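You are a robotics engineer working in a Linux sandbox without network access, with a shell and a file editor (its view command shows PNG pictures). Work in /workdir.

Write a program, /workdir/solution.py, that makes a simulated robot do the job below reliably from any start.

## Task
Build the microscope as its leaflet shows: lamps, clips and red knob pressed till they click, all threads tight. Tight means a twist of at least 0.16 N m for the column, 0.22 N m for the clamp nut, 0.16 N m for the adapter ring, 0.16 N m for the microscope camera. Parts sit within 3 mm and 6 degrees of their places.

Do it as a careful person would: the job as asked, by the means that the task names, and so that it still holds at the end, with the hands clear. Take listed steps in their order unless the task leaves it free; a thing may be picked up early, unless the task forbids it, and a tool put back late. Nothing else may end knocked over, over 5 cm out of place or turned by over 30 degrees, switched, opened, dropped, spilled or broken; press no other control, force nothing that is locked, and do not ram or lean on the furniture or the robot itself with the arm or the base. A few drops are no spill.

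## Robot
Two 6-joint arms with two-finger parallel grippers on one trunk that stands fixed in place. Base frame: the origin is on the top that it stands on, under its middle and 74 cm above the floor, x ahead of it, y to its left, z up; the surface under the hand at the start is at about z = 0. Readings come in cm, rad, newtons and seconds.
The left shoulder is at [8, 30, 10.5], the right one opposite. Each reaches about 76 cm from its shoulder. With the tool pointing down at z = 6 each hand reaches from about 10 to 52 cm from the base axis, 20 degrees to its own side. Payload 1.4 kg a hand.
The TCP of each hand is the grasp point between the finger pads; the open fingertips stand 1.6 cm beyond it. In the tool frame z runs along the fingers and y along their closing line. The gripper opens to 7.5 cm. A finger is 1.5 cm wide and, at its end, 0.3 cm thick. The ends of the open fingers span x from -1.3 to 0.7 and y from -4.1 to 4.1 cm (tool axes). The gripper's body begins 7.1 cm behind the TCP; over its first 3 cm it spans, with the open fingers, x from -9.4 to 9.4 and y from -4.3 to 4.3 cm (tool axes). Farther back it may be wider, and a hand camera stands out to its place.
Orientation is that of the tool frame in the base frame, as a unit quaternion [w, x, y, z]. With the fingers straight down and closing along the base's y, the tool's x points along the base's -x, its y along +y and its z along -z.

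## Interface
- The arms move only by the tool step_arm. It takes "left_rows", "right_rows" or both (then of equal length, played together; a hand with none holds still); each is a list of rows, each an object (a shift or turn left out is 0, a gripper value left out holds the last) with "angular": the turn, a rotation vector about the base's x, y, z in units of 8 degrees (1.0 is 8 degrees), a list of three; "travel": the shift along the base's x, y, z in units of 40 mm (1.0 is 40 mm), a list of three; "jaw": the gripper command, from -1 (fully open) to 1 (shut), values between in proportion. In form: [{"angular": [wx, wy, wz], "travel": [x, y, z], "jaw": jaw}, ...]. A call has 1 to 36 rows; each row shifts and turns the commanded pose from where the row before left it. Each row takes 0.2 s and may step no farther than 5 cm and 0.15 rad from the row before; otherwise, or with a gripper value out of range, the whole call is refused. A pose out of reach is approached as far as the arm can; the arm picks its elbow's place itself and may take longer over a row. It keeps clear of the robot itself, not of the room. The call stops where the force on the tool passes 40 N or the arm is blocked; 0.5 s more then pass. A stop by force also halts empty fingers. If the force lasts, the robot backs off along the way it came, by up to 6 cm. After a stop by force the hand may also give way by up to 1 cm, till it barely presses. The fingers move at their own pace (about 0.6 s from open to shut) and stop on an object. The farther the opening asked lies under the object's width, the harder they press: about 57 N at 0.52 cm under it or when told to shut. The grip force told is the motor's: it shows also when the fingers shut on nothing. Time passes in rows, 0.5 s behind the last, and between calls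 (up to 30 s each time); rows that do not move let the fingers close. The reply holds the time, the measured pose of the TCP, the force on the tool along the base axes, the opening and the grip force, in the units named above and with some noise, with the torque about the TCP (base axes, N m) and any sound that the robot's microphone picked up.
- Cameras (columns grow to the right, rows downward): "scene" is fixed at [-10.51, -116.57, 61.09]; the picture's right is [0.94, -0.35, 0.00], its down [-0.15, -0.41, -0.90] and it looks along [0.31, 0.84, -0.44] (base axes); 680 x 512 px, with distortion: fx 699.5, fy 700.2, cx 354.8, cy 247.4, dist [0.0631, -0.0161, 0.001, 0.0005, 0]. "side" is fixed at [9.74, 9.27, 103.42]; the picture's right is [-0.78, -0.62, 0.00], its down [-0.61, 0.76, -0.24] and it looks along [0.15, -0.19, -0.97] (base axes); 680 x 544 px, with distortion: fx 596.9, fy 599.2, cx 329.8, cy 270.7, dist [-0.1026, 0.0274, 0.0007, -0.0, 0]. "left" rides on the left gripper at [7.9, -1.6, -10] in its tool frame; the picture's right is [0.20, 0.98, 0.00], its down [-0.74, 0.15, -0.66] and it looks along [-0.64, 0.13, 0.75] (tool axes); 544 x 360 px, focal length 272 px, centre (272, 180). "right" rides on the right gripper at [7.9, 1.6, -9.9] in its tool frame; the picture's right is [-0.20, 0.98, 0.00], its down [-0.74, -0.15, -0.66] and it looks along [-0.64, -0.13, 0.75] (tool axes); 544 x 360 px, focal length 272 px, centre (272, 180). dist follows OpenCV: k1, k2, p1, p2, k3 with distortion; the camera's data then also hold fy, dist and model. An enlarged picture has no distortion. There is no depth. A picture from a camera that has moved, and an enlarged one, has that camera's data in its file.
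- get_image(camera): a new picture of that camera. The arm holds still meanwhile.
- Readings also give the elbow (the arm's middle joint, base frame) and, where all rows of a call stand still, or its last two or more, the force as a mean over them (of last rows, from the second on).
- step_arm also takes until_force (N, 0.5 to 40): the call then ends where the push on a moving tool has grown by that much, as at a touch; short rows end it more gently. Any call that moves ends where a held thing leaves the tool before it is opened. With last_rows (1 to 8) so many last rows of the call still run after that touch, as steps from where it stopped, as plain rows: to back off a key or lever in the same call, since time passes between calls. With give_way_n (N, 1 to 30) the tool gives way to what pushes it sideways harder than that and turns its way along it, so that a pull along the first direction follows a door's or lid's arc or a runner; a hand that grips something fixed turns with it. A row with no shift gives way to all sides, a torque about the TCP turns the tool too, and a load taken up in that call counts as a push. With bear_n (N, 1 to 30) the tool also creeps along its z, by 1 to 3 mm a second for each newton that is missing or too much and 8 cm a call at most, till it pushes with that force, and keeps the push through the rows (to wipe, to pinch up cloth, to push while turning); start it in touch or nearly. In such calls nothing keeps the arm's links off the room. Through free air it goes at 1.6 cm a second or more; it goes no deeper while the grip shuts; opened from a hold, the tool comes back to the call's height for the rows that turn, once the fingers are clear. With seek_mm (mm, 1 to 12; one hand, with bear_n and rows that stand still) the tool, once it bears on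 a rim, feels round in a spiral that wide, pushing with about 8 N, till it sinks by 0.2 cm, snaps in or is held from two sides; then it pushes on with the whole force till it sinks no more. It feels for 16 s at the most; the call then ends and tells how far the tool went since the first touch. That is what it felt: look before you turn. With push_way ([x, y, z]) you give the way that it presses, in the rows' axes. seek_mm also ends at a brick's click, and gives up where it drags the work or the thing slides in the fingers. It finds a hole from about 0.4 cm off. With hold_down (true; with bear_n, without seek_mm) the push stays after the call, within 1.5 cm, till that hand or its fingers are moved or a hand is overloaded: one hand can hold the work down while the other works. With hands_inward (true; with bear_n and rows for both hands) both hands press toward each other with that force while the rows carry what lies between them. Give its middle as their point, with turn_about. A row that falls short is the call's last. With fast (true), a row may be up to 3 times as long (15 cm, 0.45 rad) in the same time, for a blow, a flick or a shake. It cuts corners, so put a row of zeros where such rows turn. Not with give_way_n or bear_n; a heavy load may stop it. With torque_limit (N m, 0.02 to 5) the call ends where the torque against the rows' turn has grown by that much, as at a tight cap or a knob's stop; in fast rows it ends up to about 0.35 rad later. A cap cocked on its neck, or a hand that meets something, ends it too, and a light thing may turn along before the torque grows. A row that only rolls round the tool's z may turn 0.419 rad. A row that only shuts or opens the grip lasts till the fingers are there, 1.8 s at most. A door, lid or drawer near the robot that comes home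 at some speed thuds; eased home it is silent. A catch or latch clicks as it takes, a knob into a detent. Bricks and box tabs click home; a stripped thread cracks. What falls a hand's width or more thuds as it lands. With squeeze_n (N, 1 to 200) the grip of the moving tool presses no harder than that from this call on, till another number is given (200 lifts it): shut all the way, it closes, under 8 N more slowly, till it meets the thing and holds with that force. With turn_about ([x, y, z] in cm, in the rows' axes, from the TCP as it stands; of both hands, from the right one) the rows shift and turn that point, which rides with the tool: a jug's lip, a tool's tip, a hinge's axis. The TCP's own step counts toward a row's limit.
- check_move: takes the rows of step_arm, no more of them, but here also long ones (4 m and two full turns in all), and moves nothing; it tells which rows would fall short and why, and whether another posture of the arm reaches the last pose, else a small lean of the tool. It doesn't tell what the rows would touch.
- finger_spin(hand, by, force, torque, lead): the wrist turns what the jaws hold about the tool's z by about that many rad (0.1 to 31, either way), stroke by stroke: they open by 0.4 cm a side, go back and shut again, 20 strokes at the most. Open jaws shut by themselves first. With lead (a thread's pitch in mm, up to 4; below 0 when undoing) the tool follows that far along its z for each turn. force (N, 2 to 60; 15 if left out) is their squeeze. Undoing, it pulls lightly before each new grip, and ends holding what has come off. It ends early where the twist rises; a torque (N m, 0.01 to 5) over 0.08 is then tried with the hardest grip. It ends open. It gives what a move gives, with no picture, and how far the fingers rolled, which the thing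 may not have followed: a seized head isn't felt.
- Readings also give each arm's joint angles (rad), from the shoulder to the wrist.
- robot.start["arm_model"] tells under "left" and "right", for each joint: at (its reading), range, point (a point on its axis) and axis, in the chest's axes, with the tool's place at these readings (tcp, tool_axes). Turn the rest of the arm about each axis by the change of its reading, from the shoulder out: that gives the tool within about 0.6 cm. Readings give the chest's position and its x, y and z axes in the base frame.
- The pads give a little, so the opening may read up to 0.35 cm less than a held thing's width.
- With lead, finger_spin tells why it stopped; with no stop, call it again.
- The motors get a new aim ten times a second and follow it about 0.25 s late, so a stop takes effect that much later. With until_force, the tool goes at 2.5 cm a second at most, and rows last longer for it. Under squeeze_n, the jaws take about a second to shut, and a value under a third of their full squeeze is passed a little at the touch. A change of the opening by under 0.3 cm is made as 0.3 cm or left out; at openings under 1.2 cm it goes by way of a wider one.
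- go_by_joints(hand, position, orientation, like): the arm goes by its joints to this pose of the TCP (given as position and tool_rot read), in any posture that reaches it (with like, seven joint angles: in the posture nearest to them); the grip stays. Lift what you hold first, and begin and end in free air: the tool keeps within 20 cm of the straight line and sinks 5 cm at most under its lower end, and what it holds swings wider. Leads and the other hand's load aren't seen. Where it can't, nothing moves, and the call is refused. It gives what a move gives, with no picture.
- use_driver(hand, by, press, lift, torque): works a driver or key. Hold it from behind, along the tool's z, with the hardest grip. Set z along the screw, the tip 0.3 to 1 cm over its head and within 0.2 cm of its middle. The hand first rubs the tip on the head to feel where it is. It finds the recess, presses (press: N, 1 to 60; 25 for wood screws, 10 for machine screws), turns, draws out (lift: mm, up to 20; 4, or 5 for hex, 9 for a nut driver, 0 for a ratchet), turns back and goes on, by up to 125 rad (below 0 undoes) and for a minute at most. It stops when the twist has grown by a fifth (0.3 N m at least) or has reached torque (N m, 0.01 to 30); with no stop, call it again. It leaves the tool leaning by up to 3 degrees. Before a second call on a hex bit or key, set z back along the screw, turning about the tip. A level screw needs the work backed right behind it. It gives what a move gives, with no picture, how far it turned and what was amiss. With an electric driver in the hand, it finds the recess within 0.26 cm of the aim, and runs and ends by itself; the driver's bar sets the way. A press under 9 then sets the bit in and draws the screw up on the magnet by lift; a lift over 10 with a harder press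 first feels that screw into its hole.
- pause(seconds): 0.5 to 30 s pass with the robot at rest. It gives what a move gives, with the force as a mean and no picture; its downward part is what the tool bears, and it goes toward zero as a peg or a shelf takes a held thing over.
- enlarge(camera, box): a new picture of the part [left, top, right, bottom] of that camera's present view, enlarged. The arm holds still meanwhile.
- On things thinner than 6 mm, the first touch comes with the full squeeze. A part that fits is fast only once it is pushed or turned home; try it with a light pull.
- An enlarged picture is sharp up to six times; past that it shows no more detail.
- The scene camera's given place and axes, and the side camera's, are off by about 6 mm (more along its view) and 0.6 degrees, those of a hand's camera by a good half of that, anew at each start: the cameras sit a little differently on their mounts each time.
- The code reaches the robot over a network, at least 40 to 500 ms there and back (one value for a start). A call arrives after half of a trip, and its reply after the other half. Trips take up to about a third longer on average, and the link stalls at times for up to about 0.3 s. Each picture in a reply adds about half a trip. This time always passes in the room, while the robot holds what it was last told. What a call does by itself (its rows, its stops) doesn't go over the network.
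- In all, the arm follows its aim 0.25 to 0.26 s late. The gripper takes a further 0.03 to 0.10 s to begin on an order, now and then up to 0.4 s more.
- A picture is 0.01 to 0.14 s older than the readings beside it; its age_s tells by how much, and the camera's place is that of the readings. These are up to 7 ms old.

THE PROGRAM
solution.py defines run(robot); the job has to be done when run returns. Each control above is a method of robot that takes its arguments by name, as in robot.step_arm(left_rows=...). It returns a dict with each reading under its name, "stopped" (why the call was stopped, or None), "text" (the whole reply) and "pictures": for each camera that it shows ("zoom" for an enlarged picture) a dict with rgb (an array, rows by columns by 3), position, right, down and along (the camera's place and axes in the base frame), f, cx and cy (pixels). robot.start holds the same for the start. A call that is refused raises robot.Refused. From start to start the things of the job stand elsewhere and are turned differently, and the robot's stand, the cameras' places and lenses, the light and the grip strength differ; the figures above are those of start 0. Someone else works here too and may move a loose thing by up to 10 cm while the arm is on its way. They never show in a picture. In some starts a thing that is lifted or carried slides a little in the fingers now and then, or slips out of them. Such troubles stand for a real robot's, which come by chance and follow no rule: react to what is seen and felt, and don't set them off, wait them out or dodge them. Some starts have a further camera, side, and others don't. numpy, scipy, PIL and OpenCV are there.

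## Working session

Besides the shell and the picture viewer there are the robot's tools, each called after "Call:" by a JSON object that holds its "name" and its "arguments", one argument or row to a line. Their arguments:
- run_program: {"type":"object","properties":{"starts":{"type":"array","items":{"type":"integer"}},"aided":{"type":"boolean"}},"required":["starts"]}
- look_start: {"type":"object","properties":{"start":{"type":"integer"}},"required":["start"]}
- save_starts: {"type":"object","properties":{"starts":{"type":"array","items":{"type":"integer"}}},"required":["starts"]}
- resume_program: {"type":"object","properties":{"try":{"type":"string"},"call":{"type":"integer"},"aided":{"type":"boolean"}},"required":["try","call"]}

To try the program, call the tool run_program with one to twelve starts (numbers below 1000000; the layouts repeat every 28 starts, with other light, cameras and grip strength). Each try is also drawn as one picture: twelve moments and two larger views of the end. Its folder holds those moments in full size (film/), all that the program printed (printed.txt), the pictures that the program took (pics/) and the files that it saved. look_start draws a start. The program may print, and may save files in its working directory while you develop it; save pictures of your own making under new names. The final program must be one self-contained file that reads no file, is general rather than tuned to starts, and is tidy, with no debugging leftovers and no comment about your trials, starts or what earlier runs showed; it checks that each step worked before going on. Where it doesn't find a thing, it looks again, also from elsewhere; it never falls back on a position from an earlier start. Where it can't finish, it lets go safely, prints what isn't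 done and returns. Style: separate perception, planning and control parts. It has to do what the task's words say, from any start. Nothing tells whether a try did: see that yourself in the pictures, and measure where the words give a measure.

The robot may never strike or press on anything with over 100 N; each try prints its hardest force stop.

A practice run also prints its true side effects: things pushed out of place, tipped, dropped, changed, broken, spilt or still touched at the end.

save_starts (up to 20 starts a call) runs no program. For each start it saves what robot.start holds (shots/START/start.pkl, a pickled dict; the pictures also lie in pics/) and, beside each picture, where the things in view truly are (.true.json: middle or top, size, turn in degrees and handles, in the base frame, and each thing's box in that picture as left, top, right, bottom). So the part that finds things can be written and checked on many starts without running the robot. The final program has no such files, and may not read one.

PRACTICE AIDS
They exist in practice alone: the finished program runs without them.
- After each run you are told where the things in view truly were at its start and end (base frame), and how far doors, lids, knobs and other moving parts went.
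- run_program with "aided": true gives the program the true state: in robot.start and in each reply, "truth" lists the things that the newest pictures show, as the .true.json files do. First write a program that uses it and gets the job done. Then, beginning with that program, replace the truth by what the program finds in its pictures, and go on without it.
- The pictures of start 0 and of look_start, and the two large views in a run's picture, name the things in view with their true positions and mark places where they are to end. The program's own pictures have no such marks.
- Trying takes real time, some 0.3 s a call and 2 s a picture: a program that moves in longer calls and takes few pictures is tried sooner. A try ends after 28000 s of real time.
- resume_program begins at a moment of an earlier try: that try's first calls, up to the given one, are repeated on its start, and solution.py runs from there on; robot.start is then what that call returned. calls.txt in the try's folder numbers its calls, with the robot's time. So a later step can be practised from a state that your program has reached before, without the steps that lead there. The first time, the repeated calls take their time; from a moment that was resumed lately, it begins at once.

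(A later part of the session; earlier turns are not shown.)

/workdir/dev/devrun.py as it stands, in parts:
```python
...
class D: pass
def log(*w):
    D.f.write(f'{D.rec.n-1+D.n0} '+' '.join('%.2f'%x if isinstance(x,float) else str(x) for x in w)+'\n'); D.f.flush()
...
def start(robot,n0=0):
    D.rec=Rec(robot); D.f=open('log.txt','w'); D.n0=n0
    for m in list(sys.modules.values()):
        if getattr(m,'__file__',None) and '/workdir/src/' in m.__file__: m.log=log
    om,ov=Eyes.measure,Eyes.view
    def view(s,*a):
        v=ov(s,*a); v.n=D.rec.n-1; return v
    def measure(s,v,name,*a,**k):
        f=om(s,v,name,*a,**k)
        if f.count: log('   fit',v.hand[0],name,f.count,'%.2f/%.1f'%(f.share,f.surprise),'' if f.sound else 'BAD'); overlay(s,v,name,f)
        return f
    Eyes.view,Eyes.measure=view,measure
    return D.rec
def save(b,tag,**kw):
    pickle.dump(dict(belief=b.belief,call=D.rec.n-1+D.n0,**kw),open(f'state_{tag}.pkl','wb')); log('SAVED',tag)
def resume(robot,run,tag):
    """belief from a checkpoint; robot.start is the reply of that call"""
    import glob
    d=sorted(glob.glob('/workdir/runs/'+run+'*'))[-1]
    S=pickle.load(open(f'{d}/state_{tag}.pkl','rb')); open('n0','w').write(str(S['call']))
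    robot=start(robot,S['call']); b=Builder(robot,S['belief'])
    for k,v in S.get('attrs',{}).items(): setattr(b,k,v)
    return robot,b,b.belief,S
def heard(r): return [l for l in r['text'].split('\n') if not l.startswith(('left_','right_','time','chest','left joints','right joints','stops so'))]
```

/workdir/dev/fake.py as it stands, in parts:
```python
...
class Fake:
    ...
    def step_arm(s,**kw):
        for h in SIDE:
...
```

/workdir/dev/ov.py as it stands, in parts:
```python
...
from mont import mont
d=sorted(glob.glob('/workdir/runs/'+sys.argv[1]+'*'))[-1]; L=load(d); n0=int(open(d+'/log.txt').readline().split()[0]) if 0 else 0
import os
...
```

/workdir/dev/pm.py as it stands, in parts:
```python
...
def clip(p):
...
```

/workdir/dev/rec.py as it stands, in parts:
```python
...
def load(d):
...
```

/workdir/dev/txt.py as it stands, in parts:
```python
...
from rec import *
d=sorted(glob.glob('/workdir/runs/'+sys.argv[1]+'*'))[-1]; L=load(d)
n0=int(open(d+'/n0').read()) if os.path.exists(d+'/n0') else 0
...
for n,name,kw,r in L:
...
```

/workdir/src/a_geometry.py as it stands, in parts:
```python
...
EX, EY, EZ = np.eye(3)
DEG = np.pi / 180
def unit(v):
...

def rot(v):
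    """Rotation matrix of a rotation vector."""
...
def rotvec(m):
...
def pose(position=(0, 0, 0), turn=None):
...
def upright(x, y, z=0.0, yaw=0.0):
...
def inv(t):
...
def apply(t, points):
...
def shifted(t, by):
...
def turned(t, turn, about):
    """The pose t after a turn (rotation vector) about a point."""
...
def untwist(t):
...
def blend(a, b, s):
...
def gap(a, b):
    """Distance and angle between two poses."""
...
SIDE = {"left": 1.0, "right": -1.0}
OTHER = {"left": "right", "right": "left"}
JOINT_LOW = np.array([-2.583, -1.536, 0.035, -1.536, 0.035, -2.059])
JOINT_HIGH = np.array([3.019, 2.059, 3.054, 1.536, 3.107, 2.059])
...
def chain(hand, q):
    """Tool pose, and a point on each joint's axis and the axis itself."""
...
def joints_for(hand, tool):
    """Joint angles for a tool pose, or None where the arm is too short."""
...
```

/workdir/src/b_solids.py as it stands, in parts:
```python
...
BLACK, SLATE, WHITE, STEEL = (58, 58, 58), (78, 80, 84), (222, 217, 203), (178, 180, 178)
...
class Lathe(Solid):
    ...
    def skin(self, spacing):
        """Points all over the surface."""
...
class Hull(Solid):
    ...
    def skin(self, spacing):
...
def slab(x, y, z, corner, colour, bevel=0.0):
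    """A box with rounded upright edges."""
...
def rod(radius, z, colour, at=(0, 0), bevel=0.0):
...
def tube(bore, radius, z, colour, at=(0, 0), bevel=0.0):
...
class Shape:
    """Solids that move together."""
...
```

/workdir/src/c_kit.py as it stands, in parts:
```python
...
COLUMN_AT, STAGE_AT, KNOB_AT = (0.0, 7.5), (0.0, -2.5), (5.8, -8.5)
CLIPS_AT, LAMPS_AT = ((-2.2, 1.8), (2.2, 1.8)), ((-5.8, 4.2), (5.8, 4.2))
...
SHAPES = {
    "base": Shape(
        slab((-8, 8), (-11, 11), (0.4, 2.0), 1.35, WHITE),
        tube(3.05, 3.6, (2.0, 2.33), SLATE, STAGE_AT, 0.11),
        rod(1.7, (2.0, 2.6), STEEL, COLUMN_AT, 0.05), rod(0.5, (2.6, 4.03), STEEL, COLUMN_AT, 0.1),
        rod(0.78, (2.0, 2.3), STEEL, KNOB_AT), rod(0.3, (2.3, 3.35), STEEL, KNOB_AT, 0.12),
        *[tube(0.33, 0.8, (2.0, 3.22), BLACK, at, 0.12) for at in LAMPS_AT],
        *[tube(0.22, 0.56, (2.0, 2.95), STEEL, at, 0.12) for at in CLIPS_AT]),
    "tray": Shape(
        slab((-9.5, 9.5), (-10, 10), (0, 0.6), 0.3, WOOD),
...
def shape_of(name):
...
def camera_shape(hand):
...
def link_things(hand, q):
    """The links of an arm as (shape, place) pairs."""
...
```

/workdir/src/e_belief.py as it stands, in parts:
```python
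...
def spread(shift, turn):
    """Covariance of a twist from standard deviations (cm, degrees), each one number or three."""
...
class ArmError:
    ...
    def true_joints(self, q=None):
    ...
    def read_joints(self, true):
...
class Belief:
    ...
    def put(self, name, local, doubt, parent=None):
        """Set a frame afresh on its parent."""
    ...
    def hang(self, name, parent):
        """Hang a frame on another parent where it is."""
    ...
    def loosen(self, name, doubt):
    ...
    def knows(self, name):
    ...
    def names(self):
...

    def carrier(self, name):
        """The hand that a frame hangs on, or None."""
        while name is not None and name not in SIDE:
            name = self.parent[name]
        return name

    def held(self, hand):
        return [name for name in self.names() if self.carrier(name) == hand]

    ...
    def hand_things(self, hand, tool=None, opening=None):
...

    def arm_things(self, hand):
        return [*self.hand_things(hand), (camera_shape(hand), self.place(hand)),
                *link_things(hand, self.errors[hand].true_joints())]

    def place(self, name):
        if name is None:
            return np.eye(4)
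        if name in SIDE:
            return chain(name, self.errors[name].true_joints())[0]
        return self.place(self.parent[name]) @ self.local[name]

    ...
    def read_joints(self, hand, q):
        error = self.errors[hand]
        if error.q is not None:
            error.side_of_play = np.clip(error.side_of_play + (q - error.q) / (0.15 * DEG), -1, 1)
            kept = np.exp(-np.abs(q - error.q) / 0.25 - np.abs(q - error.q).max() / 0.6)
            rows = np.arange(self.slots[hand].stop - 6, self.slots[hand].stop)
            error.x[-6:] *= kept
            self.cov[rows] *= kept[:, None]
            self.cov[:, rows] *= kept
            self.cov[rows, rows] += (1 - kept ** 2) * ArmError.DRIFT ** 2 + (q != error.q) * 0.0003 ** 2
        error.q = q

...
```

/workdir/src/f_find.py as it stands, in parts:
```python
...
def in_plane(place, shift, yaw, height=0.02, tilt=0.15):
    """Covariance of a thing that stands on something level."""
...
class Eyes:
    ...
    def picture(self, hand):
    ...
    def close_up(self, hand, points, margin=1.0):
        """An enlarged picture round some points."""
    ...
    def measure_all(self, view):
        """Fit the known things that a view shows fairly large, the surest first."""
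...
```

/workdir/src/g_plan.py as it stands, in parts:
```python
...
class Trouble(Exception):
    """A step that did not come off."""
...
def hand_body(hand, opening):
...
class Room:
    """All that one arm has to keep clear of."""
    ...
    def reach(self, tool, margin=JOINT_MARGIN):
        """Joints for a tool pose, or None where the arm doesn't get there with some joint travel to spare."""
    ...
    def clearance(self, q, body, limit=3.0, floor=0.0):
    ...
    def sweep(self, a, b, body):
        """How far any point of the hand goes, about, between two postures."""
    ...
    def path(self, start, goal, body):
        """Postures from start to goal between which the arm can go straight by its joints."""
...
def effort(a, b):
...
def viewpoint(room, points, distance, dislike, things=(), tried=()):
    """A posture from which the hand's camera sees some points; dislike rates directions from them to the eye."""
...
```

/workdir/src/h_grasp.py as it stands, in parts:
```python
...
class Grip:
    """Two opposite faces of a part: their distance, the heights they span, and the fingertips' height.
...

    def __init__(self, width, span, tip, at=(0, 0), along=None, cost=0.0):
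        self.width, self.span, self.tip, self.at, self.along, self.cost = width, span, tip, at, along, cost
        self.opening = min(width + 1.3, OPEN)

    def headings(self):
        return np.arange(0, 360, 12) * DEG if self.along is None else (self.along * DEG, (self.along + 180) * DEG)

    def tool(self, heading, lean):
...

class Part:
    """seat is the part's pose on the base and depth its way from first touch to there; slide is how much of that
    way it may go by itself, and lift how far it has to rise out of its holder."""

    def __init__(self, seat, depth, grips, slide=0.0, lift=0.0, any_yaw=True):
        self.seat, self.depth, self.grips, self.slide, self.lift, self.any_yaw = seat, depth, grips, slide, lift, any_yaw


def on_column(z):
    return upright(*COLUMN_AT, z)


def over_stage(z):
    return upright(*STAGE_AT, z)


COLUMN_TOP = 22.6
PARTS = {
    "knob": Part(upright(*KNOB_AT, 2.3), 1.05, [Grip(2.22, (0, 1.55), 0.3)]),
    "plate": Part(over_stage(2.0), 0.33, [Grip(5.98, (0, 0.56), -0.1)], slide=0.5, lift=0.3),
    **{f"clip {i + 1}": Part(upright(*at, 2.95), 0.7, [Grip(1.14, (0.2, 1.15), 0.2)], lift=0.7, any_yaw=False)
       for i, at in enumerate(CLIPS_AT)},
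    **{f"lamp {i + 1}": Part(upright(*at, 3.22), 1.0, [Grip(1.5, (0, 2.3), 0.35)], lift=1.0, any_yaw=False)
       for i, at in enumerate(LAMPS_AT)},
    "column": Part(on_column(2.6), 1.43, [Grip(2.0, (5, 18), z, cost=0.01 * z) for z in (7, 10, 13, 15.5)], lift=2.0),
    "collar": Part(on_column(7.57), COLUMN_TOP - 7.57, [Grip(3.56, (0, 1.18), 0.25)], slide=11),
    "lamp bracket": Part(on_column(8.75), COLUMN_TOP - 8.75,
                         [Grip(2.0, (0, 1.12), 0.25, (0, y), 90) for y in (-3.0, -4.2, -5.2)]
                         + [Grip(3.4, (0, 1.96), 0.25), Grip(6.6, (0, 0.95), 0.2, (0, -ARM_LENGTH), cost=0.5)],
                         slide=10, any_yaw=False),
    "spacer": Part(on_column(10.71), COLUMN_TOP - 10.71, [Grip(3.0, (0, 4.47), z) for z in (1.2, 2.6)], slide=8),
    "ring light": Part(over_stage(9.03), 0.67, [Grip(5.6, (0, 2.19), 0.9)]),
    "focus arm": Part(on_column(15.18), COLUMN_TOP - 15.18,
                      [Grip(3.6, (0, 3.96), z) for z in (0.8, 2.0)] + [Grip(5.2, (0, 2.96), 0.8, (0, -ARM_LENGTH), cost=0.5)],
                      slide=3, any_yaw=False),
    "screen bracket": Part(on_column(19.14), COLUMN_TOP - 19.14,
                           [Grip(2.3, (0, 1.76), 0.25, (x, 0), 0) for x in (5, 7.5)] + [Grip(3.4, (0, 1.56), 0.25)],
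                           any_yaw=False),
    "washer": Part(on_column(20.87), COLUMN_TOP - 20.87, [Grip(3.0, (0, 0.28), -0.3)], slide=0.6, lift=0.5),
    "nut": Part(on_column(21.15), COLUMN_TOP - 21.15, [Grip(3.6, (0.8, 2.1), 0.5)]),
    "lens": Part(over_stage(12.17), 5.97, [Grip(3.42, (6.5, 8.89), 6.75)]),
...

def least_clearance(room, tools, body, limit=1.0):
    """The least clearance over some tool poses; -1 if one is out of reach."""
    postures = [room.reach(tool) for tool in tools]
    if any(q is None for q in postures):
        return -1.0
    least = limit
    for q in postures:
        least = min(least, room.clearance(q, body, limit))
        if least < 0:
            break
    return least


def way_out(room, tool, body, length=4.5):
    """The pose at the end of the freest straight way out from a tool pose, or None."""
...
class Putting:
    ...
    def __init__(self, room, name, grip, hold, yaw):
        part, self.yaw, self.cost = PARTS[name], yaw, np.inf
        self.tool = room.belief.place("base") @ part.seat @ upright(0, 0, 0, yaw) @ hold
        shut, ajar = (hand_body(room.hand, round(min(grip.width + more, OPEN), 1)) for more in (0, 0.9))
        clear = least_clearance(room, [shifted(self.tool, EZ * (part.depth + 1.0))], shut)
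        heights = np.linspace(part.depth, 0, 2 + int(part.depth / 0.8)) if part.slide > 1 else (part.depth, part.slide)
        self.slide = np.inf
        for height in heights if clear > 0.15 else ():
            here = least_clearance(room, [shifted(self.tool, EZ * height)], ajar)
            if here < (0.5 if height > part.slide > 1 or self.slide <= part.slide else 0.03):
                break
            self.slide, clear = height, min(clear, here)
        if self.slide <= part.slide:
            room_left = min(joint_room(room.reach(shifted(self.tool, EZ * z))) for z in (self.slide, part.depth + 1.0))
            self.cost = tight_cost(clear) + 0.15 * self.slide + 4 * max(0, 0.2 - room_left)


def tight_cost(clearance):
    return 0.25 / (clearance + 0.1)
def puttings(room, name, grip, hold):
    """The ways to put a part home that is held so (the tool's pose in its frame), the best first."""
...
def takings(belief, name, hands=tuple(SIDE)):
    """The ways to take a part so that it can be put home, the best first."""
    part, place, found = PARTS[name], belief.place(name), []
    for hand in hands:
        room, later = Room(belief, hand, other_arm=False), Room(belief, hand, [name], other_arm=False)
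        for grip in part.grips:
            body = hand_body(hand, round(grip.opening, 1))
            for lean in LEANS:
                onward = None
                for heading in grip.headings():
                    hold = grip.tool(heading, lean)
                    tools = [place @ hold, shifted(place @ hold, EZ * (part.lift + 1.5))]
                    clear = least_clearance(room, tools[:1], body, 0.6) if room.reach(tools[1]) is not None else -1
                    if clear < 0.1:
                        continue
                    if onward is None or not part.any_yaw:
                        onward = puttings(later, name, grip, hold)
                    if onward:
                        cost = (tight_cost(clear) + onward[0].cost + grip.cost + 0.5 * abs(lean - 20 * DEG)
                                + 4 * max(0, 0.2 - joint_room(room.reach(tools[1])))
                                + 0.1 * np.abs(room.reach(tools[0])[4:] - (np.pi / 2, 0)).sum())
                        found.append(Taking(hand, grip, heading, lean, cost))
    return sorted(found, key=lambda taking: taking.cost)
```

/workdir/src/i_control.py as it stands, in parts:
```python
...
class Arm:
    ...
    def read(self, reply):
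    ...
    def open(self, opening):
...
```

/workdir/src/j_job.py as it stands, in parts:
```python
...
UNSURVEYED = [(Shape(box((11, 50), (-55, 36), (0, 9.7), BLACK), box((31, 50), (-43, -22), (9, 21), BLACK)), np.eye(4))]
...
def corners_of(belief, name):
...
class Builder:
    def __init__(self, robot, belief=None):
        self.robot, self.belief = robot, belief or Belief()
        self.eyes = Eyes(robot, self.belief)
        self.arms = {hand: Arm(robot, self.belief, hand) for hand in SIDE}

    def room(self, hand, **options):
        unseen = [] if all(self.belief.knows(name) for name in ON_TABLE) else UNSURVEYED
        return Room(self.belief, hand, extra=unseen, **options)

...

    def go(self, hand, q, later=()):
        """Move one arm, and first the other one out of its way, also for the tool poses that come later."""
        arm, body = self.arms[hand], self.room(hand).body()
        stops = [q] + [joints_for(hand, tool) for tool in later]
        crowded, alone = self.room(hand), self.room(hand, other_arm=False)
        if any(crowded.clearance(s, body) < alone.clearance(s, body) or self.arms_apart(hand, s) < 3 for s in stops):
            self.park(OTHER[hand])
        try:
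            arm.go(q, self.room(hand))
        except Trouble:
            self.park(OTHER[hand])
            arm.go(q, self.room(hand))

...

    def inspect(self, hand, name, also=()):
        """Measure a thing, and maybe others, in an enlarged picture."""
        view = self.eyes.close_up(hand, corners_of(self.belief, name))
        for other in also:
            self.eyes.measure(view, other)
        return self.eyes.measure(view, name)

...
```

```bash
cd /workdir; python - <<'E'
s=open('src/c_kit.py').read()
a=s.index('    "base": Shape('); b=s.index('    "tray": Shape(')
s=s[:a]+'''    "base": Shape(
        slab((-8, 8), (-11, 11), (0.48, 2.0), 1.49, WHITE, 0.18),
        tube(3.05, 3.57, (2.0, 2.3), SLATE, STAGE_AT, 0.14),
        rod(1.7, (2.0, 2.58), STEEL, COLUMN_AT, 0.05), rod(0.48, (2.58, 4.05), STEEL, COLUMN_AT, 0.1),
        rod(0.8, (2.0, 2.28), STEEL, KNOB_AT), rod(0.3, (2.28, 3.32), STEEL, KNOB_AT, 0.12),
        *[tube(0.32, 0.8, (2.0, 3.19), BLACK, at, 0.12) for at in LAMPS_AT],
        *[tube(0.22, 0.6, (2.0, 2.87), STEEL, at, 0.1) for at in CLIPS_AT]),
'''+s[b:]
open('src/c_kit.py','w').write(s)
E
cat > t7.py <<'E'
import sys; sys.path[:0]=['dev','src']
from rec import *
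from a_geometry import *
np.set_printoptions(suppress=True,precision=2,linewidth=200)
L=load('runs/011_start0')
for h in ('right','left'):
  cmd=None
  for n,name,kw,r in L:
    if name=='note' or h+'_joint angles' not in r or name not in('start','step_arm'): continue
    q=np.delete(r[h+'_joint angles'],2); T,P,A=chain(h,q)
    if cmd is None: cmd=T.copy()
    if h+'_rows' not in kw: continue
    if 'bear_n' in kw: break
    for w in kw.get(h+'_rows',[]):
        cmd=pose(cmd[:3,3]+4*np.array(w.get('travel',[0,0,0])),rot(np.array(w.get('angular',[0,0,0]))*8*DEG)@cmd[:3,:3])
    print(h[0],n,len(kw[h+'_rows']),(q-joints_for(h,cmd))*1000,T[:3,3]-cmd[:3,3])
E
python t7.py
```

```text
r 2 9 [ 1.24  8.41 -2.68  7.4   2.69 -1.4 ] [-0.02 -0.01 -0.24]
r 13 24 [ 0.1  -7.16 -1.75 -2.69 -3.53  3.93] [-0.03  0.05  0.21]
r 15 6 [-1.07  1.51 -5.87 -5.5  -3.47 -7.87] [0.08 0.21 0.05]
r 17 6 [ -6.08 -13.22   6.75  -2.92  -2.42  -4.47] [-0.17 -0.15  0.01]
r 19 1 [-4.08 -7.22  6.75 -0.92 -2.42 -3.47] [-0.16 -0.11 -0.09]
r 21 24 [ -0.26 -12.11  10.22   0.68   8.32  -0.71] [ 0.02 -0.27  0.25]
r 24 3 [-2.63 -4.42 -3.81  3.87  5.02 -1.41] [ 0.21 -0.08  0.31]
r 26 4 [ 0.11 -2.2  -6.64 11.37  6.3   0.18] [ 0.05 -0.11  0.25]
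r 27 1 [ 0.68  0.6  -8.61 10.48  4.34  1.9 ] [ 0.02 -0.03  0.17]
r 28 1 [  0.72   3.42 -10.58   7.58   3.     3.64] [0.04 0.07 0.11]
r 29 1 [  1.72   3.42 -10.58   7.58   3.     3.64] [-0.    0.1   0.11]
r 30 3 [ 1.72 13.82 -3.58  2.17  3.    3.64] [-0.08 -0.03 -0.58]
r 32 16 [ 0.51 11.04 -3.23 -9.61  0.57 -5.36] [ 0.22  0.16 -0.16]
r 38 2 [ 2.03 -2.04 -1.29 -0.85  8.77 -7.08] [ 0.11 -0.06  0.11]
r 41 1 [ 0.44  0.36 -1.51 -0.87  4.83 -7.57] [ 0.09 -0.05  0.05]
r 44 1 [-1.43  7.53 -2.59 -0.79  3.08 -5.89] [ 0.1  -0.06 -0.12]
r 47 3 [ 1.23  9.29 -8.35  5.6   1.23 -2.96] [ 0.05  0.05 -0.03]
l 1 5 [ 2.5   8.31 -6.4  10.99  1.12  1.39] [-0.09 -0.07 -0.11]
l 3 14 [-4.91 -6.21  4.99 -2.64  3.5  -9.6 ] [0.06 0.23 0.06]
l 5 6 [ 1.84  8.5  -3.51  0.77 -1.75 -3.65] [ 0.06 -0.11 -0.17]
l 7 7 [-9.3   2.51 -5.03  4.63 -4.3  -9.22] [0.13 0.1  0.11]
l 9 29 [-3.07 -1.45  4.62 -0.04 -4.52  0.55] [-0.1   0.1  -0.11]
l 11 9 [ 1.16  3.31 -5.98  6.04  3.2  -3.59] [0.02 0.02 0.04]
l 20 16 [-0.49  7.38 -3.8  -2.76 -5.87 -7.5 ] [ 0.2  -0.01 -0.  ]
l 35 23 [-1.66 -5.27 -1.11 -0.45  6.59  7.69] [0.13 0.08 0.17]
l 71 22 [ 7.51  1.6  -0.3  -3.12 -4.83 -0.27] [ 0.14 -0.2   0.  ]
l 75 19 [-4.74  0.07 -2.53  9.35  7.06 -5.95] [ 0.04  0.28 -0.03]
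l 117 19 [ 8.48  2.03 -0.48 -5.49 -1.93 -1.42] [ 0.19 -0.16  0.01]
l 121 16 [-6.77 -2.18  3.99  2.64  3.48 -4.47] [ 0.03  0.32 -0.08]
```

```bash
cd /workdir; cat > src/i_control.py <<'E'
from h_grasp import *

# =====================================================================================
# Control: the arms' moves.  Poses are true ones and are turned into readings here.
# =====================================================================================

STIFFNESS = np.array([80.0, 80.0, 80.0, 10.0, 10.0, 10.0])


def row(a, b):
    return {"travel": ((b[:3, 3] - a[:3, 3]) / 4).tolist(),
            "angular": (rotvec(b[:3, :3] @ a[:3, :3].T) / (8 * DEG)).tolist()}


def in_steps(poses, step, turn):
    """The poses, filled in so that each lies within a step and a turn of the one before."""
    fine = poses[:1]
    for a, b in zip(poses, poses[1:]):
        distance, angle = gap(a, b)
        count = int(max(distance / step, angle / min(turn, 0.145))) + 1
        fine += [blend(a, b, (i + 1) / count) for i in range(count)]
    return fine


class Arm:
    """The joints are springs: aim is the pose that they pull toward, trim makes up for their friction."""

    def __init__(self, robot, belief, hand):
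        self.robot, self.belief, self.hand, self.error = robot, belief, hand, belief.errors[hand]
        self.reply, self.sounds = None, ""
        self.read(robot.start)
        self.aim, self.trim = self.reading, np.zeros(6)

    def read(self, reply):
        self.reply = reply
        self.sounds += " ".join(line for line in reply["text"].splitlines() if line.startswith("heard"))
        for hand in SIDE:
            if hand + "_joint angles" in reply:
                self.belief.read_joints(hand, np.delete(reply[hand + "_joint angles"], 2))
                self.belief.opening[hand] = float(np.clip(reply[hand + "_finger_gap"], 0, OPEN))

    @property
    def joints(self):
        return self.error.true_joints()

    @property
    def tool(self):
        return self.belief.place(self.hand)

    @property
    def reading(self):
        return chain(self.hand, self.error.q)[0]

    @property
    def force(self):
        return np.array(self.reply.get(self.hand + "_mean force", self.reply[self.hand + "_ft_force"]))

    def aim_for(self, q, push=0.0):
        """The aim that brings the arm to a posture and has it push straight down there (N)."""
        q = self.error.read_joints(q) + self.trim + push * weight_torques(self.hand, q) / STIFFNESS
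        return chain(self.hand, np.clip(q, JOINT_LOW + 0.005, JOINT_HIGH - 0.005))[0]

    def send(self, aims, step=4.8, turn=0.145, rest=0, **options):
        """Lead the aim through some poses; tells why the arm was stopped, or None."""
        aims = in_steps([self.aim, *aims], step, turn)
        aims += aims[-1:] * rest
        for first in range(0, len(aims) - 1, 36):
            some = aims[first:first + 37]
            rows = [row(a, b) for a, b in zip(some, some[1:])]
            self.read(self.robot.step_arm(**{self.hand + "_rows": rows}, **options))
            self.aim = some[-1]
            if self.reply["stopped"]:
                self.aim, self.trim = self.reading, np.zeros(6)
                break
        return self.reply["stopped"]

    def follow(self, path, room, body):
        """Go along a path of postures, slowly where there is little room."""
        aims, pace, self.trim = [], 0.8, np.zeros(6)
        for a, b in zip(path, path[1:]):
            length, s = room.sweep(a, b, body), 0.0
            turn = sum(gap(*[chain(self.hand, a + t * (b - a))[0] for t in ts])[1] for ts in ((0, 0.5), (0.5, 1)))
            while s < 1:
                clear = room.clearance(a + s * (b - a), body, 4.0)
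                pace = np.clip(min(pace + 1.0, 0.7 + 0.9 * clear, 1.0 + 0.6 * (1 - s) * length), 0.8, 4.0)
                s = min(1.0, s + min(pace / length, 0.12 / (turn + 1e-6)))
                aims.append(self.aim_for(a + s * (b - a)))
        return self.send(aims)

    def go(self, goal, room):
        """Go to a posture by a free path."""
        body = room.body()
        stopped = self.follow(room.path(self.joints, goal, body), room, body)
        if stopped:
            raise Trouble(f"the {self.hand} arm was stopped on its way: {stopped}")

    def posture(self, tool):
        q = joints_for(self.hand, tool)
        if q is None:
            raise Trouble(f"out of the {self.hand} arm's reach")
        return q

    def line(self, *tools, step=1.0, push=0.0, **options):
        """Go straight through some tool poses."""
        return self.send([self.aim_for(self.posture(tool), push) for tool in tools], step, 0.08 * step, **options)

    def correct(self, tool, gain=0.9):
        """Aim beyond a pose by as much as friction has kept the arm from it."""
        self.trim = joints_for(self.hand, self.aim) - self.error.q
        self.trim = np.clip(self.trim - (1 - gain) * (self.posture(tool) - self.joints), -0.025, 0.025)
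        return self.line(tool, step=0.7)

    def settle(self, tool, within=0.1, tries=3):
        self.line(tool, step=0.7)
        for _ in range(tries):
            distance, angle = gap(self.tool, tool)
            if distance > within or angle > 0.8 * DEG:
                self.correct(tool)

    def bear(self, q, start, end):
        """Raise or lower the downward push that the arm makes in a posture."""
        pushes = np.linspace(start, end, 2 + int(abs(end - start) / 2.5))[1:]
        return self.send([self.aim_for(q, push) for push in pushes], rest=3)

    def jaws(self, command, **options):
        self.read(self.robot.step_arm(**{self.hand + "_rows": [{"jaw": float(np.clip(command, -1, 1))}]}, **options))
        if self.reply["stopped"]:
            self.aim, self.trim = self.reading, np.zeros(6)
        return self.belief.opening[self.hand]

    def open(self, opening):
        if abs(opening - self.belief.opening[self.hand]) > 0.15:
            self.jaws(1 - 2 * opening / OPEN)

    def shut(self, force=200):
        return self.jaws(1.0, squeeze_n=force)
E
cat >> src/a_geometry.py <<'E'


def weight_torques(hand, q):
    """The torque (N m) on each joint from a weight of one newton at the TCP."""
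    tool, points, axes = chain(hand, q)
    return (axes * np.cross(tool[:3, 3] - points, -EZ)).sum(1) / 100
E
python - <<'E'
s=open('src/h_grasp.py').read()
a=s.index("class Part:"); b=s.index("def least_clearance")
s=s[:a]+'''class Part:
    """joint tells how the part is joined to its host, seat is its pose on that, and depth its way from first touch
    to there.  slide is how much of that way it may go by itself, and lift how far it has to rise out of its holder."""

    def __init__(self, joint, host, seat, depth, grips, slide=0.0, lift=0.0, any_yaw=True):
        self.joint, self.host, self.seat, self.depth, self.grips = joint, host, upright(*seat), depth, grips
        self.slide, self.lift, self.any_yaw = slide, lift, any_yaw


COLUMN_TOP = 22.56


def on_column(z, grips, joint="loose", **options):
    return Part(joint, "base", (*COLUMN_AT, z), COLUMN_TOP - z, grips, **options)


PARTS = {
    "knob": Part("click", "base", (*KNOB_AT, 2.28), 1.04, [Grip(2.22, (0, 1.55), 0.4)]),
    "plate": Part("loose", "base", (*STAGE_AT, 2.0), 0.3, [Grip(5.98, (0, 0.56), -0.1)], slide=0.5, lift=0.3),
    **{f"clip {i + 1}": Part("click", "base", (*at, 2.87), 0.7, [Grip(1.14, (0.2, 1.15), 0.42, along=90, leeway=48)],
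                             lift=0.7, any_yaw=False) for i, at in enumerate(CLIPS_AT)},
    **{f"lamp {i + 1}": Part("click", "base", (*at, 3.19), 1.0, [Grip(1.5, (0, 2.3), 0.95)], lift=1.0, any_yaw=False)
       for i, at in enumerate(LAMPS_AT)},
    "column": Part("thread", "base", (*COLUMN_AT, 2.58), 1.47,
                   [Grip(2.0, (5, 18), z, cost=0.01 * z) for z in (7, 10, 13, 15.5)], lift=2.0),
    "collar": on_column(7.55, [Grip(3.56, (0, 1.18), 0.25)], slide=11),
    "lamp bracket": on_column(8.73, [Grip(2.0, (0, 1.12), 0.25, (0, y), 90) for y in (-3.0, -4.2, -5.2)]
                              + [Grip(3.4, (0, 1.96), 0.25), Grip(6.6, (0, 0.95), 0.2, (0, -ARM_LENGTH), cost=0.5)],
                              slide=10, any_yaw=False),
    "spacer": on_column(10.69, [Grip(3.0, (0, 4.47), z) for z in (1.2, 2.6)], slide=8),
    "ring light": Part("loose", "lamp bracket", (0, -ARM_LENGTH, 0.28), 0.67, [Grip(5.6, (0, 2.19), 0.95)]),
    "focus arm": on_column(15.16, [Grip(3.6, (0, 3.96), z) for z in (0.8, 2.0)]
                           + [Grip(5.2, (0, 2.96), 0.8, (0, -ARM_LENGTH), cost=0.5)], slide=3, any_yaw=False),
    "screen bracket": on_column(19.12, [Grip(2.3, (0, 1.76), 0.25, (x, 0), 0) for x in (5, 7.5)]
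                                + [Grip(3.4, (0, 1.56), 0.25)], any_yaw=False),
    "washer": on_column(20.85, [Grip(3.0, (0, 0.28), -0.3)], slide=0.6, lift=0.5),
    "nut": on_column(21.13, [Grip(3.6, (0.8, 2.1), 0.5)], "thread"),
    "lens": Part("loose", "focus arm", (0, -ARM_LENGTH, -3.01), 5.97, [Grip(3.42, (6.5, 8.89), 6.75)]),
    "adapter": Part("thread", "lens", (0, 0, 8.89), 0.57, [Grip(3.6, (0, 1.78), 0.25)]),
    "camera": Part("thread", "adapter", (0, 0, 1.78), 0.57,
                   [Grip(4.64, (0.95, 4.18), z, along=a) for a in (0, 90) for z in (1.2, 2.2)]),
    "monitor": Part("loose", "screen bracket", (9.47, 0, 0.66), 1.1,
                    [Grip(1.4, (0, 7.15), z, (x, 0), 0) for x in (-3.5, 0, 3.5) for z in (3.5, 5.0)], lift=1.5, any_yaw=False),
}


def seat_of(belief, name, z=0.0, yaw=0.0):
    return belief.place(PARTS[name].host) @ PARTS[name].seat @ upright(0, 0, z, yaw)


'''+s[b:]
s=s.replace('''along=None, cost=0.0):
        self.width, self.span, self.tip, self.at, self.along, self.cost = width, span, tip, at, along, cost
        self.opening = min(width + 1.3, OPEN)

    def headings(self):
        return np.arange(0, 360, 12) * DEG if self.along is None else (self.along * DEG, (self.along + 180) * DEG)
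''','''along=None, leeway=0, cost=0.0):
        self.width, self.span, self.tip, self.at, self.cost = width, span, tip, at, cost
        self.opening, self.ajar = min(width + 1.3, OPEN), min(width + 0.9, OPEN)
        self.headings = DEG * (np.arange(0, 360, 12) if along is None else
                               np.add.outer((along, along + 180), np.arange(-leeway, leeway + 1, 12)).ravel())
''').replace("grip.headings()","grip.headings")
s=s.replace('room.belief.place("base") @ part.seat @ upright(0, 0, 0, yaw) @ hold','seat_of(room.belief, name, 0, yaw) @ hold')
s=s.replace('''            self.cost = tight_cost(clear) + 0.15 * self.slide + 4 * max(0, 0.2 - room_left)
''','''            self.cost = tight_cost(clear) + 0.15 * self.slide + 4 * max(0, 0.2 - room_left)
            if part.joint == "click":
                self.cost += 8 * np.linalg.norm(weight_torques(room.hand, room.reach(self.tool))[3:])
''')
open('src/h_grasp.py','w').write(s)

s=open('src/j_job.py').read()
a=s.index("    def inspect(self")
s=s[:a]+'''    def inspect(self, hand, name, also=(), points=None):
        """Measure a thing, and maybe others, in an enlarged picture."""
        view = self.eyes.close_up(hand, corners_of(self.belief, name) if points is None else points)
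        for other in also:
            self.eyes.measure(view, other, 0.55)
        return self.eyes.measure(view, name, 0.55)

    def take(self, name, taking):
        belief, hand, grip, part = self.belief, taking.hand, taking.grip, PARTS[name]
        arm = self.arms[hand]
        tool = belief.place(name) @ taking.hold
        hover = way_out(self.room(hand, other_arm=False), tool, hand_body(hand, round(grip.opening, 1)))
        self.go(hand, joints_for(hand, hover), [tool], grip.opening)
        offset = hover[:3, 3] - tool[:3, 3]
        if belief.parent[name]:
            belief.loosen(belief.parent[name], in_plane(belief.place(belief.parent[name]), 0.3, 1.5))
        belief.loosen(name, in_plane(belief.place(name), 0.15, 0 if part.any_yaw else 4))
        self.eyes.measure_all(self.eyes.picture(hand))
        if not self.inspect(hand, name).sound:
            raise Trouble(f"{name} is not where it was")
        arm.line(shifted(belief.place(name) @ taking.hold, 0.5 * offset))
        self.inspect(hand, name)
        arm.settle(belief.place(name) @ taking.hold, 0.12, 3)
        log("at grasp", untwist(inv(belief.place(name) @ taking.hold) @ arm.tool))
        width = arm.shut()
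        log("width", width, grip.width)
        belief.hang(name, hand + " fingers")
        local = belief.local[name]
        middle = apply(local, (*grip.at, grip.tip + 0.5))
        belief.put(name, shifted(local, -EY * middle[1]), spread(0.12, (2.5, 2.5, 0 if part.any_yaw else 5)), hand + " fingers")
        arm.line(shifted(arm.tool, EZ * (part.lift + 2.0)), step=0.6)
        self.inspect(hand, name)
        log("in hand", untwist(taking.hold @ belief.local[name]) * SHOW, "force", arm.force)

    def watch(self, hand, name, points):
        """Bring a hand's camera to where it sees some points across the other camera's line of sight."""
        belief = self.belief
        first = unit(belief.place(OTHER[hand] + " eye")[:3, 3] - np.mean(points, axis=0))
        things = belief.things([name]) + belief.arm_things(OTHER[hand])
        room = self.room(hand, extra=self.swept)
        q = viewpoint(room, points, 20, lambda way: 3 * abs(way @ first) ** 2 + 2 * abs(way[2] - 0.4), things)
        if effort(q, self.arms[hand].joints) > 3:
            self.arms[hand].go(q, self.room(hand))

    def check(self, load, hands=tuple(SIDE)):
        """Measure a held part against what it goes onto."""
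        belief = self.belief
        fixed = [name for name in belief.names() if belief.root(name) == "base"]
        points = np.vstack([corners_of(belief, load.name), load.seat(load.part.depth - 1)[:3, 3]])
        return [self.inspect(hand, load.name, fixed, points).sound for hand in hands]

    def bring(self, name, taking):
        belief, hand, part = self.belief, taking.hand, PARTS[name]
        arm, load = self.arms[hand], Load(belief, name, hand, taking.grip)
        putting = puttings(self.room(hand, other_arm=False), name, taking.grip, load.hold)[0]
        load.yaw, load.slide = putting.yaw, putting.slide
        stops = [load.tool(z) for z in np.linspace(part.depth + 1.2, load.slide, 4)]
        self.go(hand, arm.posture(stops[0]), stops[1:])
        self.swept = [thing for tool in stops for thing in belief.arm_things(hand, arm.posture(tool))]
        belief.loosen(name, spread(0.08, 1.5))
        belief.loosen("base", in_plane(belief.place("base"), 0.1, 0.4))
        self.eyes.measure_all(self.eyes.picture(hand))
        self.check(load, [hand])
        log("own", load.miss() * SHOW)
        self.watch(OTHER[hand], name, apply(load.seat(part.depth), shape_of(name).skin(1.0)[::7]))
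        self.eyes.measure_all(self.eyes.picture(OTHER[hand]))
        self.check(load, [OTHER[hand]])
        log("both", load.miss() * SHOW)
        return load

    def align(self, load):
        arm, height = self.arms[load.hand], load.part.depth + 0.45
        arm.line(load.tool(height))
        for _ in range(3):
            self.check(load)
            for _ in range(3):
                if np.hypot(*load.miss()[:2]) > 0.08 or np.linalg.norm(load.miss()[3:]) > 0.8 * DEG:
                    arm.correct(load.tool(height))
            log("aligned", load.miss() * SHOW)
            if np.hypot(*load.miss()[:2]) < 0.12:
                break

    def enter(self, load, down_to, enough):
        """Lower a held part onto its seat until its height over it is down to enough."""
        arm = self.arms[load.hand]
        for attempt in range(4):
            self.align(load)
            arm.line(load.tool(max(down_to, load.part.depth - 0.8)), step=0.25)
            log("lowered", load.miss() * SHOW, arm.force)
            if load.miss()[2] > max(enough, load.part.depth - 0.5):
                arm.line(load.tool(max(down_to, load.part.depth - 0.8)), step=0.5, push=4, rest=3)
                log("nudged", load.miss() * SHOW, arm.force)
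            if load.miss()[2] < max(enough, load.part.depth - 0.5):
                return
        raise Trouble(f"the {load.name} doesn't go in")

    def press(self, load):
        arm = self.arms[load.hand]
        self.enter(load, 0.1, 0.4)
        self.check(load)
        log("before press", load.miss() * SHOW)
        q, arm.sounds, last = arm.posture(turned(arm.tool, -EZ * load.miss()[5], load.seat()[:3, 3])), "", 0
        for push in (10, 15, 20, 24, 28):
            stopped, last = arm.bear(q, last, push), push
            log("push", push, arm.force, load.miss() * SHOW, arm.sounds, stopped)
            if stopped or "snap" in arm.sounds:
                break
        if not stopped:
            arm.bear(q, last, 0)

    def set_down(self, load):
        arm, part = self.arms[load.hand], load.part
        self.enter(load, load.slide, load.slide + 0.2)
        arm.line(*[load.tool(z) for z in np.linspace(load.miss()[2], load.slide, 6)[1:]], step=0.5, rest=2)
        log("down", load.slide, load.miss() * SHOW, arm.force)
        if not part.any_yaw:
            self.check(load)
            arm.correct(load.tool(load.slide))
            log("down", load.miss() * SHOW, arm.force)

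    def let_go(self, load):
        belief, name, arm = self.belief, load.name, self.arms[load.hand]
        yaw = 0 if load.part.any_yaw else load.miss()[5]
        arm.open(load.grip.ajar)
        log("opened", arm.sounds)
        belief.put(name, load.part.seat @ upright(0, 0, 0, yaw),
                   spread((0.1, 0.1, 0.25), (1, 1, 0 if load.part.any_yaw else 3)), load.part.host)
        room = self.room(load.hand)
        arm.line(way_out(room, arm.tool, room.body()))
        self.swept = []
        fixed = [other for other in belief.names() if belief.root(other) == "base" and other != name]
        for hand in SIDE:
            self.inspect(hand, name, fixed)
        miss = untwist(inv(load.part.seat) @ belief.local[name])
        log("END", name, miss * SHOW)
        belief.put(name, load.part.seat @ upright(0, 0, 0, 0 if load.part.any_yaw else miss[5]),
                   spread(0.03, (0.15, 0.15, 0 if load.part.any_yaw else 0.7)), load.part.host)


SHOW = np.array([1, 1, 1, 57.3, 57.3, 57.3])


class Load:
    """A part in a hand, on its way to its seat."""

    def __init__(self, belief, name, hand, grip):
        self.belief, self.name, self.hand, self.grip, self.part = belief, name, hand, grip, PARTS[name]
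        self.yaw = self.slide = 0.0

    @property
    def hold(self):
        return inv(self.belief.place(self.name)) @ self.belief.place(self.hand)

    def seat(self, z=0.0):
        return seat_of(self.belief, self.name, z, self.yaw)

    def tool(self, z=0.0):
        return self.seat(z) @ self.hold

    def miss(self):
        return untwist(inv(self.seat()) @ self.belief.place(self.name))
'''
s=s.replace('''    def room(self, hand, **options):
        unseen = [] if all(self.belief.knows(name) for name in ON_TABLE) else UNSURVEYED
        return Room(self.belief, hand, extra=unseen, **options)''','''        self.swept = []

    def room(self, hand, extra=(), **options):
        unseen = [] if all(self.belief.knows(name) for name in ON_TABLE) else UNSURVEYED
        return Room(self.belief, hand, extra=[*unseen, *extra], **options)''').replace("for hand in SIDE}\n\n        self.swept","for hand in SIDE}\n        self.swept")
s=s.replace('''    def go(self, hand, q, later=()):
        """Move one arm, and first the other one out of its way, also for the tool poses that come later."""
        arm, body = self.arms[hand], self.room(hand).body()
''','''    def go(self, hand, q, later=(), opening=None):
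        """Move one arm, and first the other one out of its way, also for the tool poses that come later."""
        arm = self.arms[hand]
        if opening is not None:
            arm.open(opening)
        body = self.room(hand).body()
''')
open('src/j_job.py','w').write(s)

s=open('src/e_belief.py').read()
s=s.replace('''    def held(self, hand):''','''    def root(self, name):
        """The thing on the table, or the hand, that a frame hangs on in the end."""
        while name not in SIDE and self.parent[name] is not None:
            name = self.parent[name]
        return name

    def held(self, hand):''').replace("self.carrier(name) == hand","self.root(name) == hand")
a=s.index("    def carrier("); b=s.index("    def root("); s=s[:a]+s[b:]
a=s.index("    def arm_things("); b=s.index("    def place(")
s=s[:a]+'''    def arm_things(self, hand, q=None):
        q = self.errors[hand].true_joints() if q is None else q
        tool = chain(hand, q)[0]
        return [*self.hand_things(hand, tool), (camera_shape(hand), tool), *link_things(hand, q)]

'''+s[b:]
s=s.replace('''        error = self.errors[hand]
        if error.q is not None:''','''        error = self.errors[hand]
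        if error.q is not None and np.abs(q - error.q).max() < 0.0015:
            return
        if error.q is not None:''')
open('src/e_belief.py','w').write(s)
s=open('dev/devrun.py').read()
s=s.replace("dict(belief=b.belief,","dict(belief=b.belief,arms={h:(a.aim,a.trim) for h,a in b.arms.items()},attrs={k:v for k,v in vars(b).items() if k not in('robot','belief','eyes','arms')},")
s=s.replace("    return robot,b,b.belief,S","    for h,(aim,trim) in S.get('arms',{}).items(): b.arms[h].aim,b.arms[h].trim=aim,trim\n    return robot,b,b.belief,S")
s=s.replace("D.f=open('log.txt','w')","D.f=open('log.txt','w'); D.line=''")
open('dev/devrun.py','w').write(s)
E
cat > solution.py <<'E'
import sys; sys.path.insert(0,'/workdir/dev')
from devrun import *
def run(robot):
    robot,b,B,S=resume(robot,'011','survey')
    for name in ('knob','plate','clip 1','clip 2','lamp 1','lamp 2','column'):
        t=takings(B,name)[0]; log('TAKE',name,t.hand,t.lean/DEG,t.heading/DEG); b.take(name,t); load=b.bring(name,t)
        if name=='column': save(b,'column',load=load,t=t); break
        (b.press if load.part.joint=='click' else b.set_down)(load); b.let_go(load); save(b,name)
E
python -c "
import sys; sys.path.insert(0,'src'); import j_job"
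```

```text
(no output)
```

Call:
{"name": "resume_program", "arguments": {
  "try": "011_start0",
  "call": 18
}}

```text
start 0: the program crashed; ended at 114 s after 49 calls; force stops 0; side effects: scope stage is still touched; picture: runs/015_start0/film.png
truly, at the start (base frame, cm): microscope base middle [37.6, -6.6, 2.0], turned -84.0 degrees; stage plate middle [25.7, -41.9, 1.8], turned -75.0 degrees; collar middle [12.3, 4.8, 0.6], turned -98.0 degrees; lamp bracket middle [28.3, 8.7, 1.0], turned -92.0 degrees; ring light middle [44.2, -21.2, 1.1], turned -75.0 degrees; spacer tube middle [22.8, 17.0, 2.3], turned -99.0 degrees; focus arm middle [30.8, -21.0, 2.0], turned -89.0 degrees; screen bracket middle [45.6, 17.5, 0.9], turned -104.0 degrees; brass washer middle [25.2, -33.6, 1.7], turned -75.0 degrees; zoom lens middle [34.6, 21.3, 4.8], turned -89.0 degrees; small monitor middle [40.9, -39.0, 4.4], turned -75.0 degrees; stage clip middle [34.0, -40.3, 1.9], turned -75.0 degrees; spot lamp middle [31.1, -31.0, 4.4], turned -75.0 degrees; stage clip middle [35.1, -44.7, 1.9], turned -75.0 degrees; spot lamp middle [32.3, -35.6, 4.4], turned -75.0 degrees; dimmer knob middle [32.1, 15.3, 0.9], turned -65.0 degrees
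truly, at the end (base frame, cm): microscope base middle [37.6, -6.6, 2.0], turned -84.0 degrees; stage plate middle [25.6, -42.1, 3.8], turned -76.0 degrees; collar middle [12.3, 4.8, 0.6], turned -98.0 degrees; lamp bracket middle [28.3, 8.7, 1.0], turned -92.0 degrees; ring light middle [44.2, -21.2, 1.1], turned -75.0 degrees; spacer tube middle [22.8, 17.0, 2.3], turned -99.0 degrees; focus arm middle [30.8, -21.0, 2.0], turned -89.0 degrees; screen bracket middle [45.6, 17.5, 0.9], turned -104.0 degrees; brass washer middle [25.2, -33.6, 1.7], turned -75.0 degrees; zoom lens middle [34.6, 21.3, 4.8], turned -89.0 degrees; small monitor middle [40.9, -39.0, 4.4], turned -75.0 degrees; stage clip middle [34.0, -40.3, 1.9], turned -75.0 degrees; spot lamp middle [31.1, -31.0, 4.4], turned -75.0 degrees; stage clip middle [35.1, -44.7, 1.9], turned -75.0 degrees; spot lamp middle [32.3, -35.6, 4.4], turned -75.0 degrees; dimmer knob middle [33.8, -16.1, 1.1], turned 92.0 degrees
Traceback (most recent call last):
  File "/workdir/src/j_job.py", line 58, in go
    arm.go(q, self.room(hand))
    ~~~~~~^^^^^^^^^^^^^^^^^^^^
  File "/workdir/src/i_control.py", line 93, in go
    stopped = self.follow(room.path(self.joints, goal, body), room, body)
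                          ~~~~~~~~~^^^^^^^^^^^^^^^^^^^^^^^^^
  File "/workdir/src/g_plan.py", line 140, in path
    raise Trouble(f"no free path for the {self.hand} arm")
g_plan.Trouble: no free path for the right arm

During handling of the above exception, another exception occurred:

Traceback (most recent call last):
  File "solution.py", line 6, in run
    t=takings(B,name)[0]; log('TAKE',name,t.hand,t.lean/DEG,t.heading/DEG); b.take(name,t); load=b.bring(name,t)
                                                                                                 ~~~~~~~^^^^^^^^
  File "/workdir/src/j_job.py", line 149, in bring
    self.go(hand, arm.posture(stops[0]), stops[1:])
    ~~~~~~~^^^^^^^^^^^^^^^^^^^^^^^^^^^^^^^^^^^^^^^^
  File "/workdir/src/j_job.py", line 61, in go
    arm.go(q, self.room(hand))
    ~~~~~~^^^^^^^^^^^^^^^^^^^^
  File "/workdir/src/i_control.py", line 93, in go
    stopped = self.follow(room.path(self.joints, goal, body), room, body)
                          ~~~~~~~~~^^^^^^^^^^^^^^^^^^^^^^^^^
  File "/workdir/src/g_plan.py", line 140, in path
    raise Trouble(f"no free path for the {self.hand} arm")
g_plan.Trouble: no free path for the right arm
```

```bash
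cd /workdir; cat > dev/lg.py <<'E'
"""python dev/lg.py RUN [from to] [-a]: log with fits folded (only doubtful ones unless -a)"""
import sys,glob,re
d=sorted(glob.glob('/workdir/runs/'+sys.argv[1]+'*'))[-1]; A=[a for a in sys.argv[2:] if a[0]!='-']
a,b=(int(A[0]),int(A[1])) if A else (0,1e9); buf=''
for l in open(d+'/log.txt'):
    w=l.split()
    if not w[0].isdigit() or not a<=int(w[0])<=b: continue
    if w[1]=='fit':
        if '-a' in sys.argv or 'BAD' in l and '-q' not in sys.argv: buf+=' | '+w[0]+' '.join(w[2:]).replace('BAD','X')
    else:
        if buf: print('  ',buf[:400]); buf=''
        print(re.sub(r'(?<![\d.])(-?)0\.',r'\1.',' '.join(w))[:260])
if buf: print('  ',buf[:400])
E
python dev/lg.py 015; python dev/txt.py 015 19 55 | cut -c1-120
```

```text
18 TAKE knob left 14.00 276.00
    | 21l screen bracket 178 0.65/2.3 X
26 at grasp [ .03 -.03 .02 . -. -. ]
27 width 2.09 2.22
29 in hand [ .03 -.12 -.01 -.17 .11 -.06] force [.8 . .1]
    | 32l monitor 73 0.67/1.4 X | 32l lamp 1 21 0.95/0.7 X
33 own [ .02 -.12 1.78 .15 .06 -.3 ]
    | 35r collar 45 0.51/0.9 X | 35r knob 21 0.38/0.1 X | 36r knob 159 0.53/3.1 X
36 both [-.02 -.16 1.88 .11 .14 -.37]
39 aligned [-.01 .06 1.33 .03 -.71 -.04]
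40 lowered [ .04 -.02 .39 -.34 -.23 .1 ] [-3. 4.9 -1.7]
42 before press [-.01 .03 .4 -.37 -.33 -.01]
43 push 10 [-.5 2.7 3.2] [ .03 .03 .09 -.15 -.83 -.02] None
44 push 15 [.1 1.8 3.7] [ .03 .03 .09 -.15 -.83 -.02] None
45 push 20 [-.1 1. 3.5] [ .03 .03 .09 -.15 -.83 -.02] None
46 push 24 [-.3 1.7 4.3] [ .03 .03 .09 -.15 -.83 -.02] None
47 push 28 [-.3 1.8 3.8] [ .03 .03 .09 -.15 -.83 -.02] None
49 opened
    | 52r knob 300 0.43/2.8 X
52 END knob [. . . . . .]
52 SAVED knob
52 TAKE plate right 14.00 48.00
62 at grasp [ . -.05 .01 . -. -. ]
63 width 5.88 5.98
65 in hand [ .12 .08 -.04 .41 -.15 .05] force [-1.1 -.9 -1.2]
19  l 1  50.6 p [28.83, 9.27, 16.65] F [-1.5, -0.2, -0.7] T [0.02, 0.0, 0.0] g 3.5  ["left joints allow a turn about the
20  l 5  52.3 p [32.05, 15.35, 6.78] F [0.9, -0.6, 2.1] T [0.07, 0.08, 0.06] g 3.5  ["left joints allow a turn about the
23  l 3  54.1 p [31.95, 15.41, 4.45] F [-0.3, 0.3, 1.6] T [0.01, 0.02, 0.03] g 3.5  ["left joints allow a turn about the
25  l 4  55.8 p [31.94, 15.32, 2.2] F [0.5, -0.2, 0.2] T [0.0, 0.06, 0.02] g 3.5  ["left joints allow a turn about the t
26  l 1  56.6 p [31.97, 15.52, 1.92] F [-0.1, 0.1, 0.1] T [0.01, 0.0, 0.01] g 3.5  ["left joints allow a turn about the 
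27  l 1 {'squeeze_n': 200} 57.5 p [31.97, 15.52, 1.93] F [-0.2, 0.5, 0.6] T [-0.06, 0.01, 0.03] g 2.09  ["left joints al
28  l 4  58.9 p [31.94, 15.61, 3.42] F [0.8, 0.0, 0.1] T [-0.04, -0.01, -0.02] g 2.09  ["left joints allow a turn about 
30  r 21  64.2 p [23.54, -35.04, 20.43] F [-0.9, 0.9, -2.3] T [-0.07, -0.01, 0.01] g 7.49  ["right joints allow a turn a
31  l 18  68.5 p [29.18, -13.34, 6.5] F [-3.2, 5.5, -2.0] T [-0.08, -0.03, -0.02] g 2.09  ["left joints allow a turn abo
34  r 15  73.1 p [28.36, -20.66, 7.88] F [0.9, -0.6, 1.0] T [0.04, 0.05, 0.04] g 7.49  ["right joints allow a turn about
37  l 1  74.7 p [29.16, -13.34, 6.01] F [-1.1, -0.5, -0.2] T [-0.03, 0.0, -0.05] g 2.09  ["left joints allow a turn abou
40  l 6  77.0 p [29.34, -13.27, 5.02] F [-3.0, 4.9, -1.7] T [0.01, 0.0, -0.01] g 2.09  ["left joints allow a turn about 
43  l 8  78.9 p [29.28, -13.28, 4.71] F [-0.5, 2.7, 3.2] T [-0.09, -0.01, -0.03] g 2.09  ['left hand out of reach, appro
44  l 6  79.7 p [29.25, -13.31, 4.73] F [0.1, 1.8, 3.7] T [-0.02, -0.01, 0.0] g 2.09  ['left hand out of reach, approach
45  l 6  80.5 p [29.25, -13.31, 4.73] F [-0.1, 1.0, 3.5] T [-0.04, -0.04, 0.0] g 2.09  ['left hand out of reach, approac
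46  l 5  81.3 p [29.25, -13.31, 4.73] F [-0.3, 1.7, 4.3] T [-0.03, 0.01, 0.02] g 2.09  ['left hand out of reach, approac
47  l 5  82.1 p [29.25, -13.31, 4.73] F [-0.3, 1.8, 3.8] T [-0.03, 0.02, -0.02] g 2.09  ['left hand out of reach, approa
48  l 15  85.7 p [31.35, -16.89, 12.51] F [0.1, 0.6, -1.1] T [-0.04, 0.0, 0.04] g 2.09  ["left joints allow a turn about
49  l 1  86.7 p [31.37, -17.01, 12.75] F [-0.2, 0.6, -0.4] T [-0.04, 0.0, -0.02] g 3.1  ["left joints allow a turn about
50  l 8  89.2 p [29.7, -18.06, 20.07] F [3.4, -5.4, 2.6] T [0.05, 0.05, -0.01] g 3.1  ["left joints allow a turn about t
53  r 1  92.0 p [28.38, -20.64, 7.83] F [-0.7, -0.5, 0.2] T [-0.02, 0.02, 0.0] g 7.49  ["right joints allow a turn about
54  r 23  97.6 p [25.04, -40.2, 7.2] F [1.0, -2.1, 0.8] T [0.09, 0.0, 0.04] g 7.49  ["right joints allow a turn about th
```

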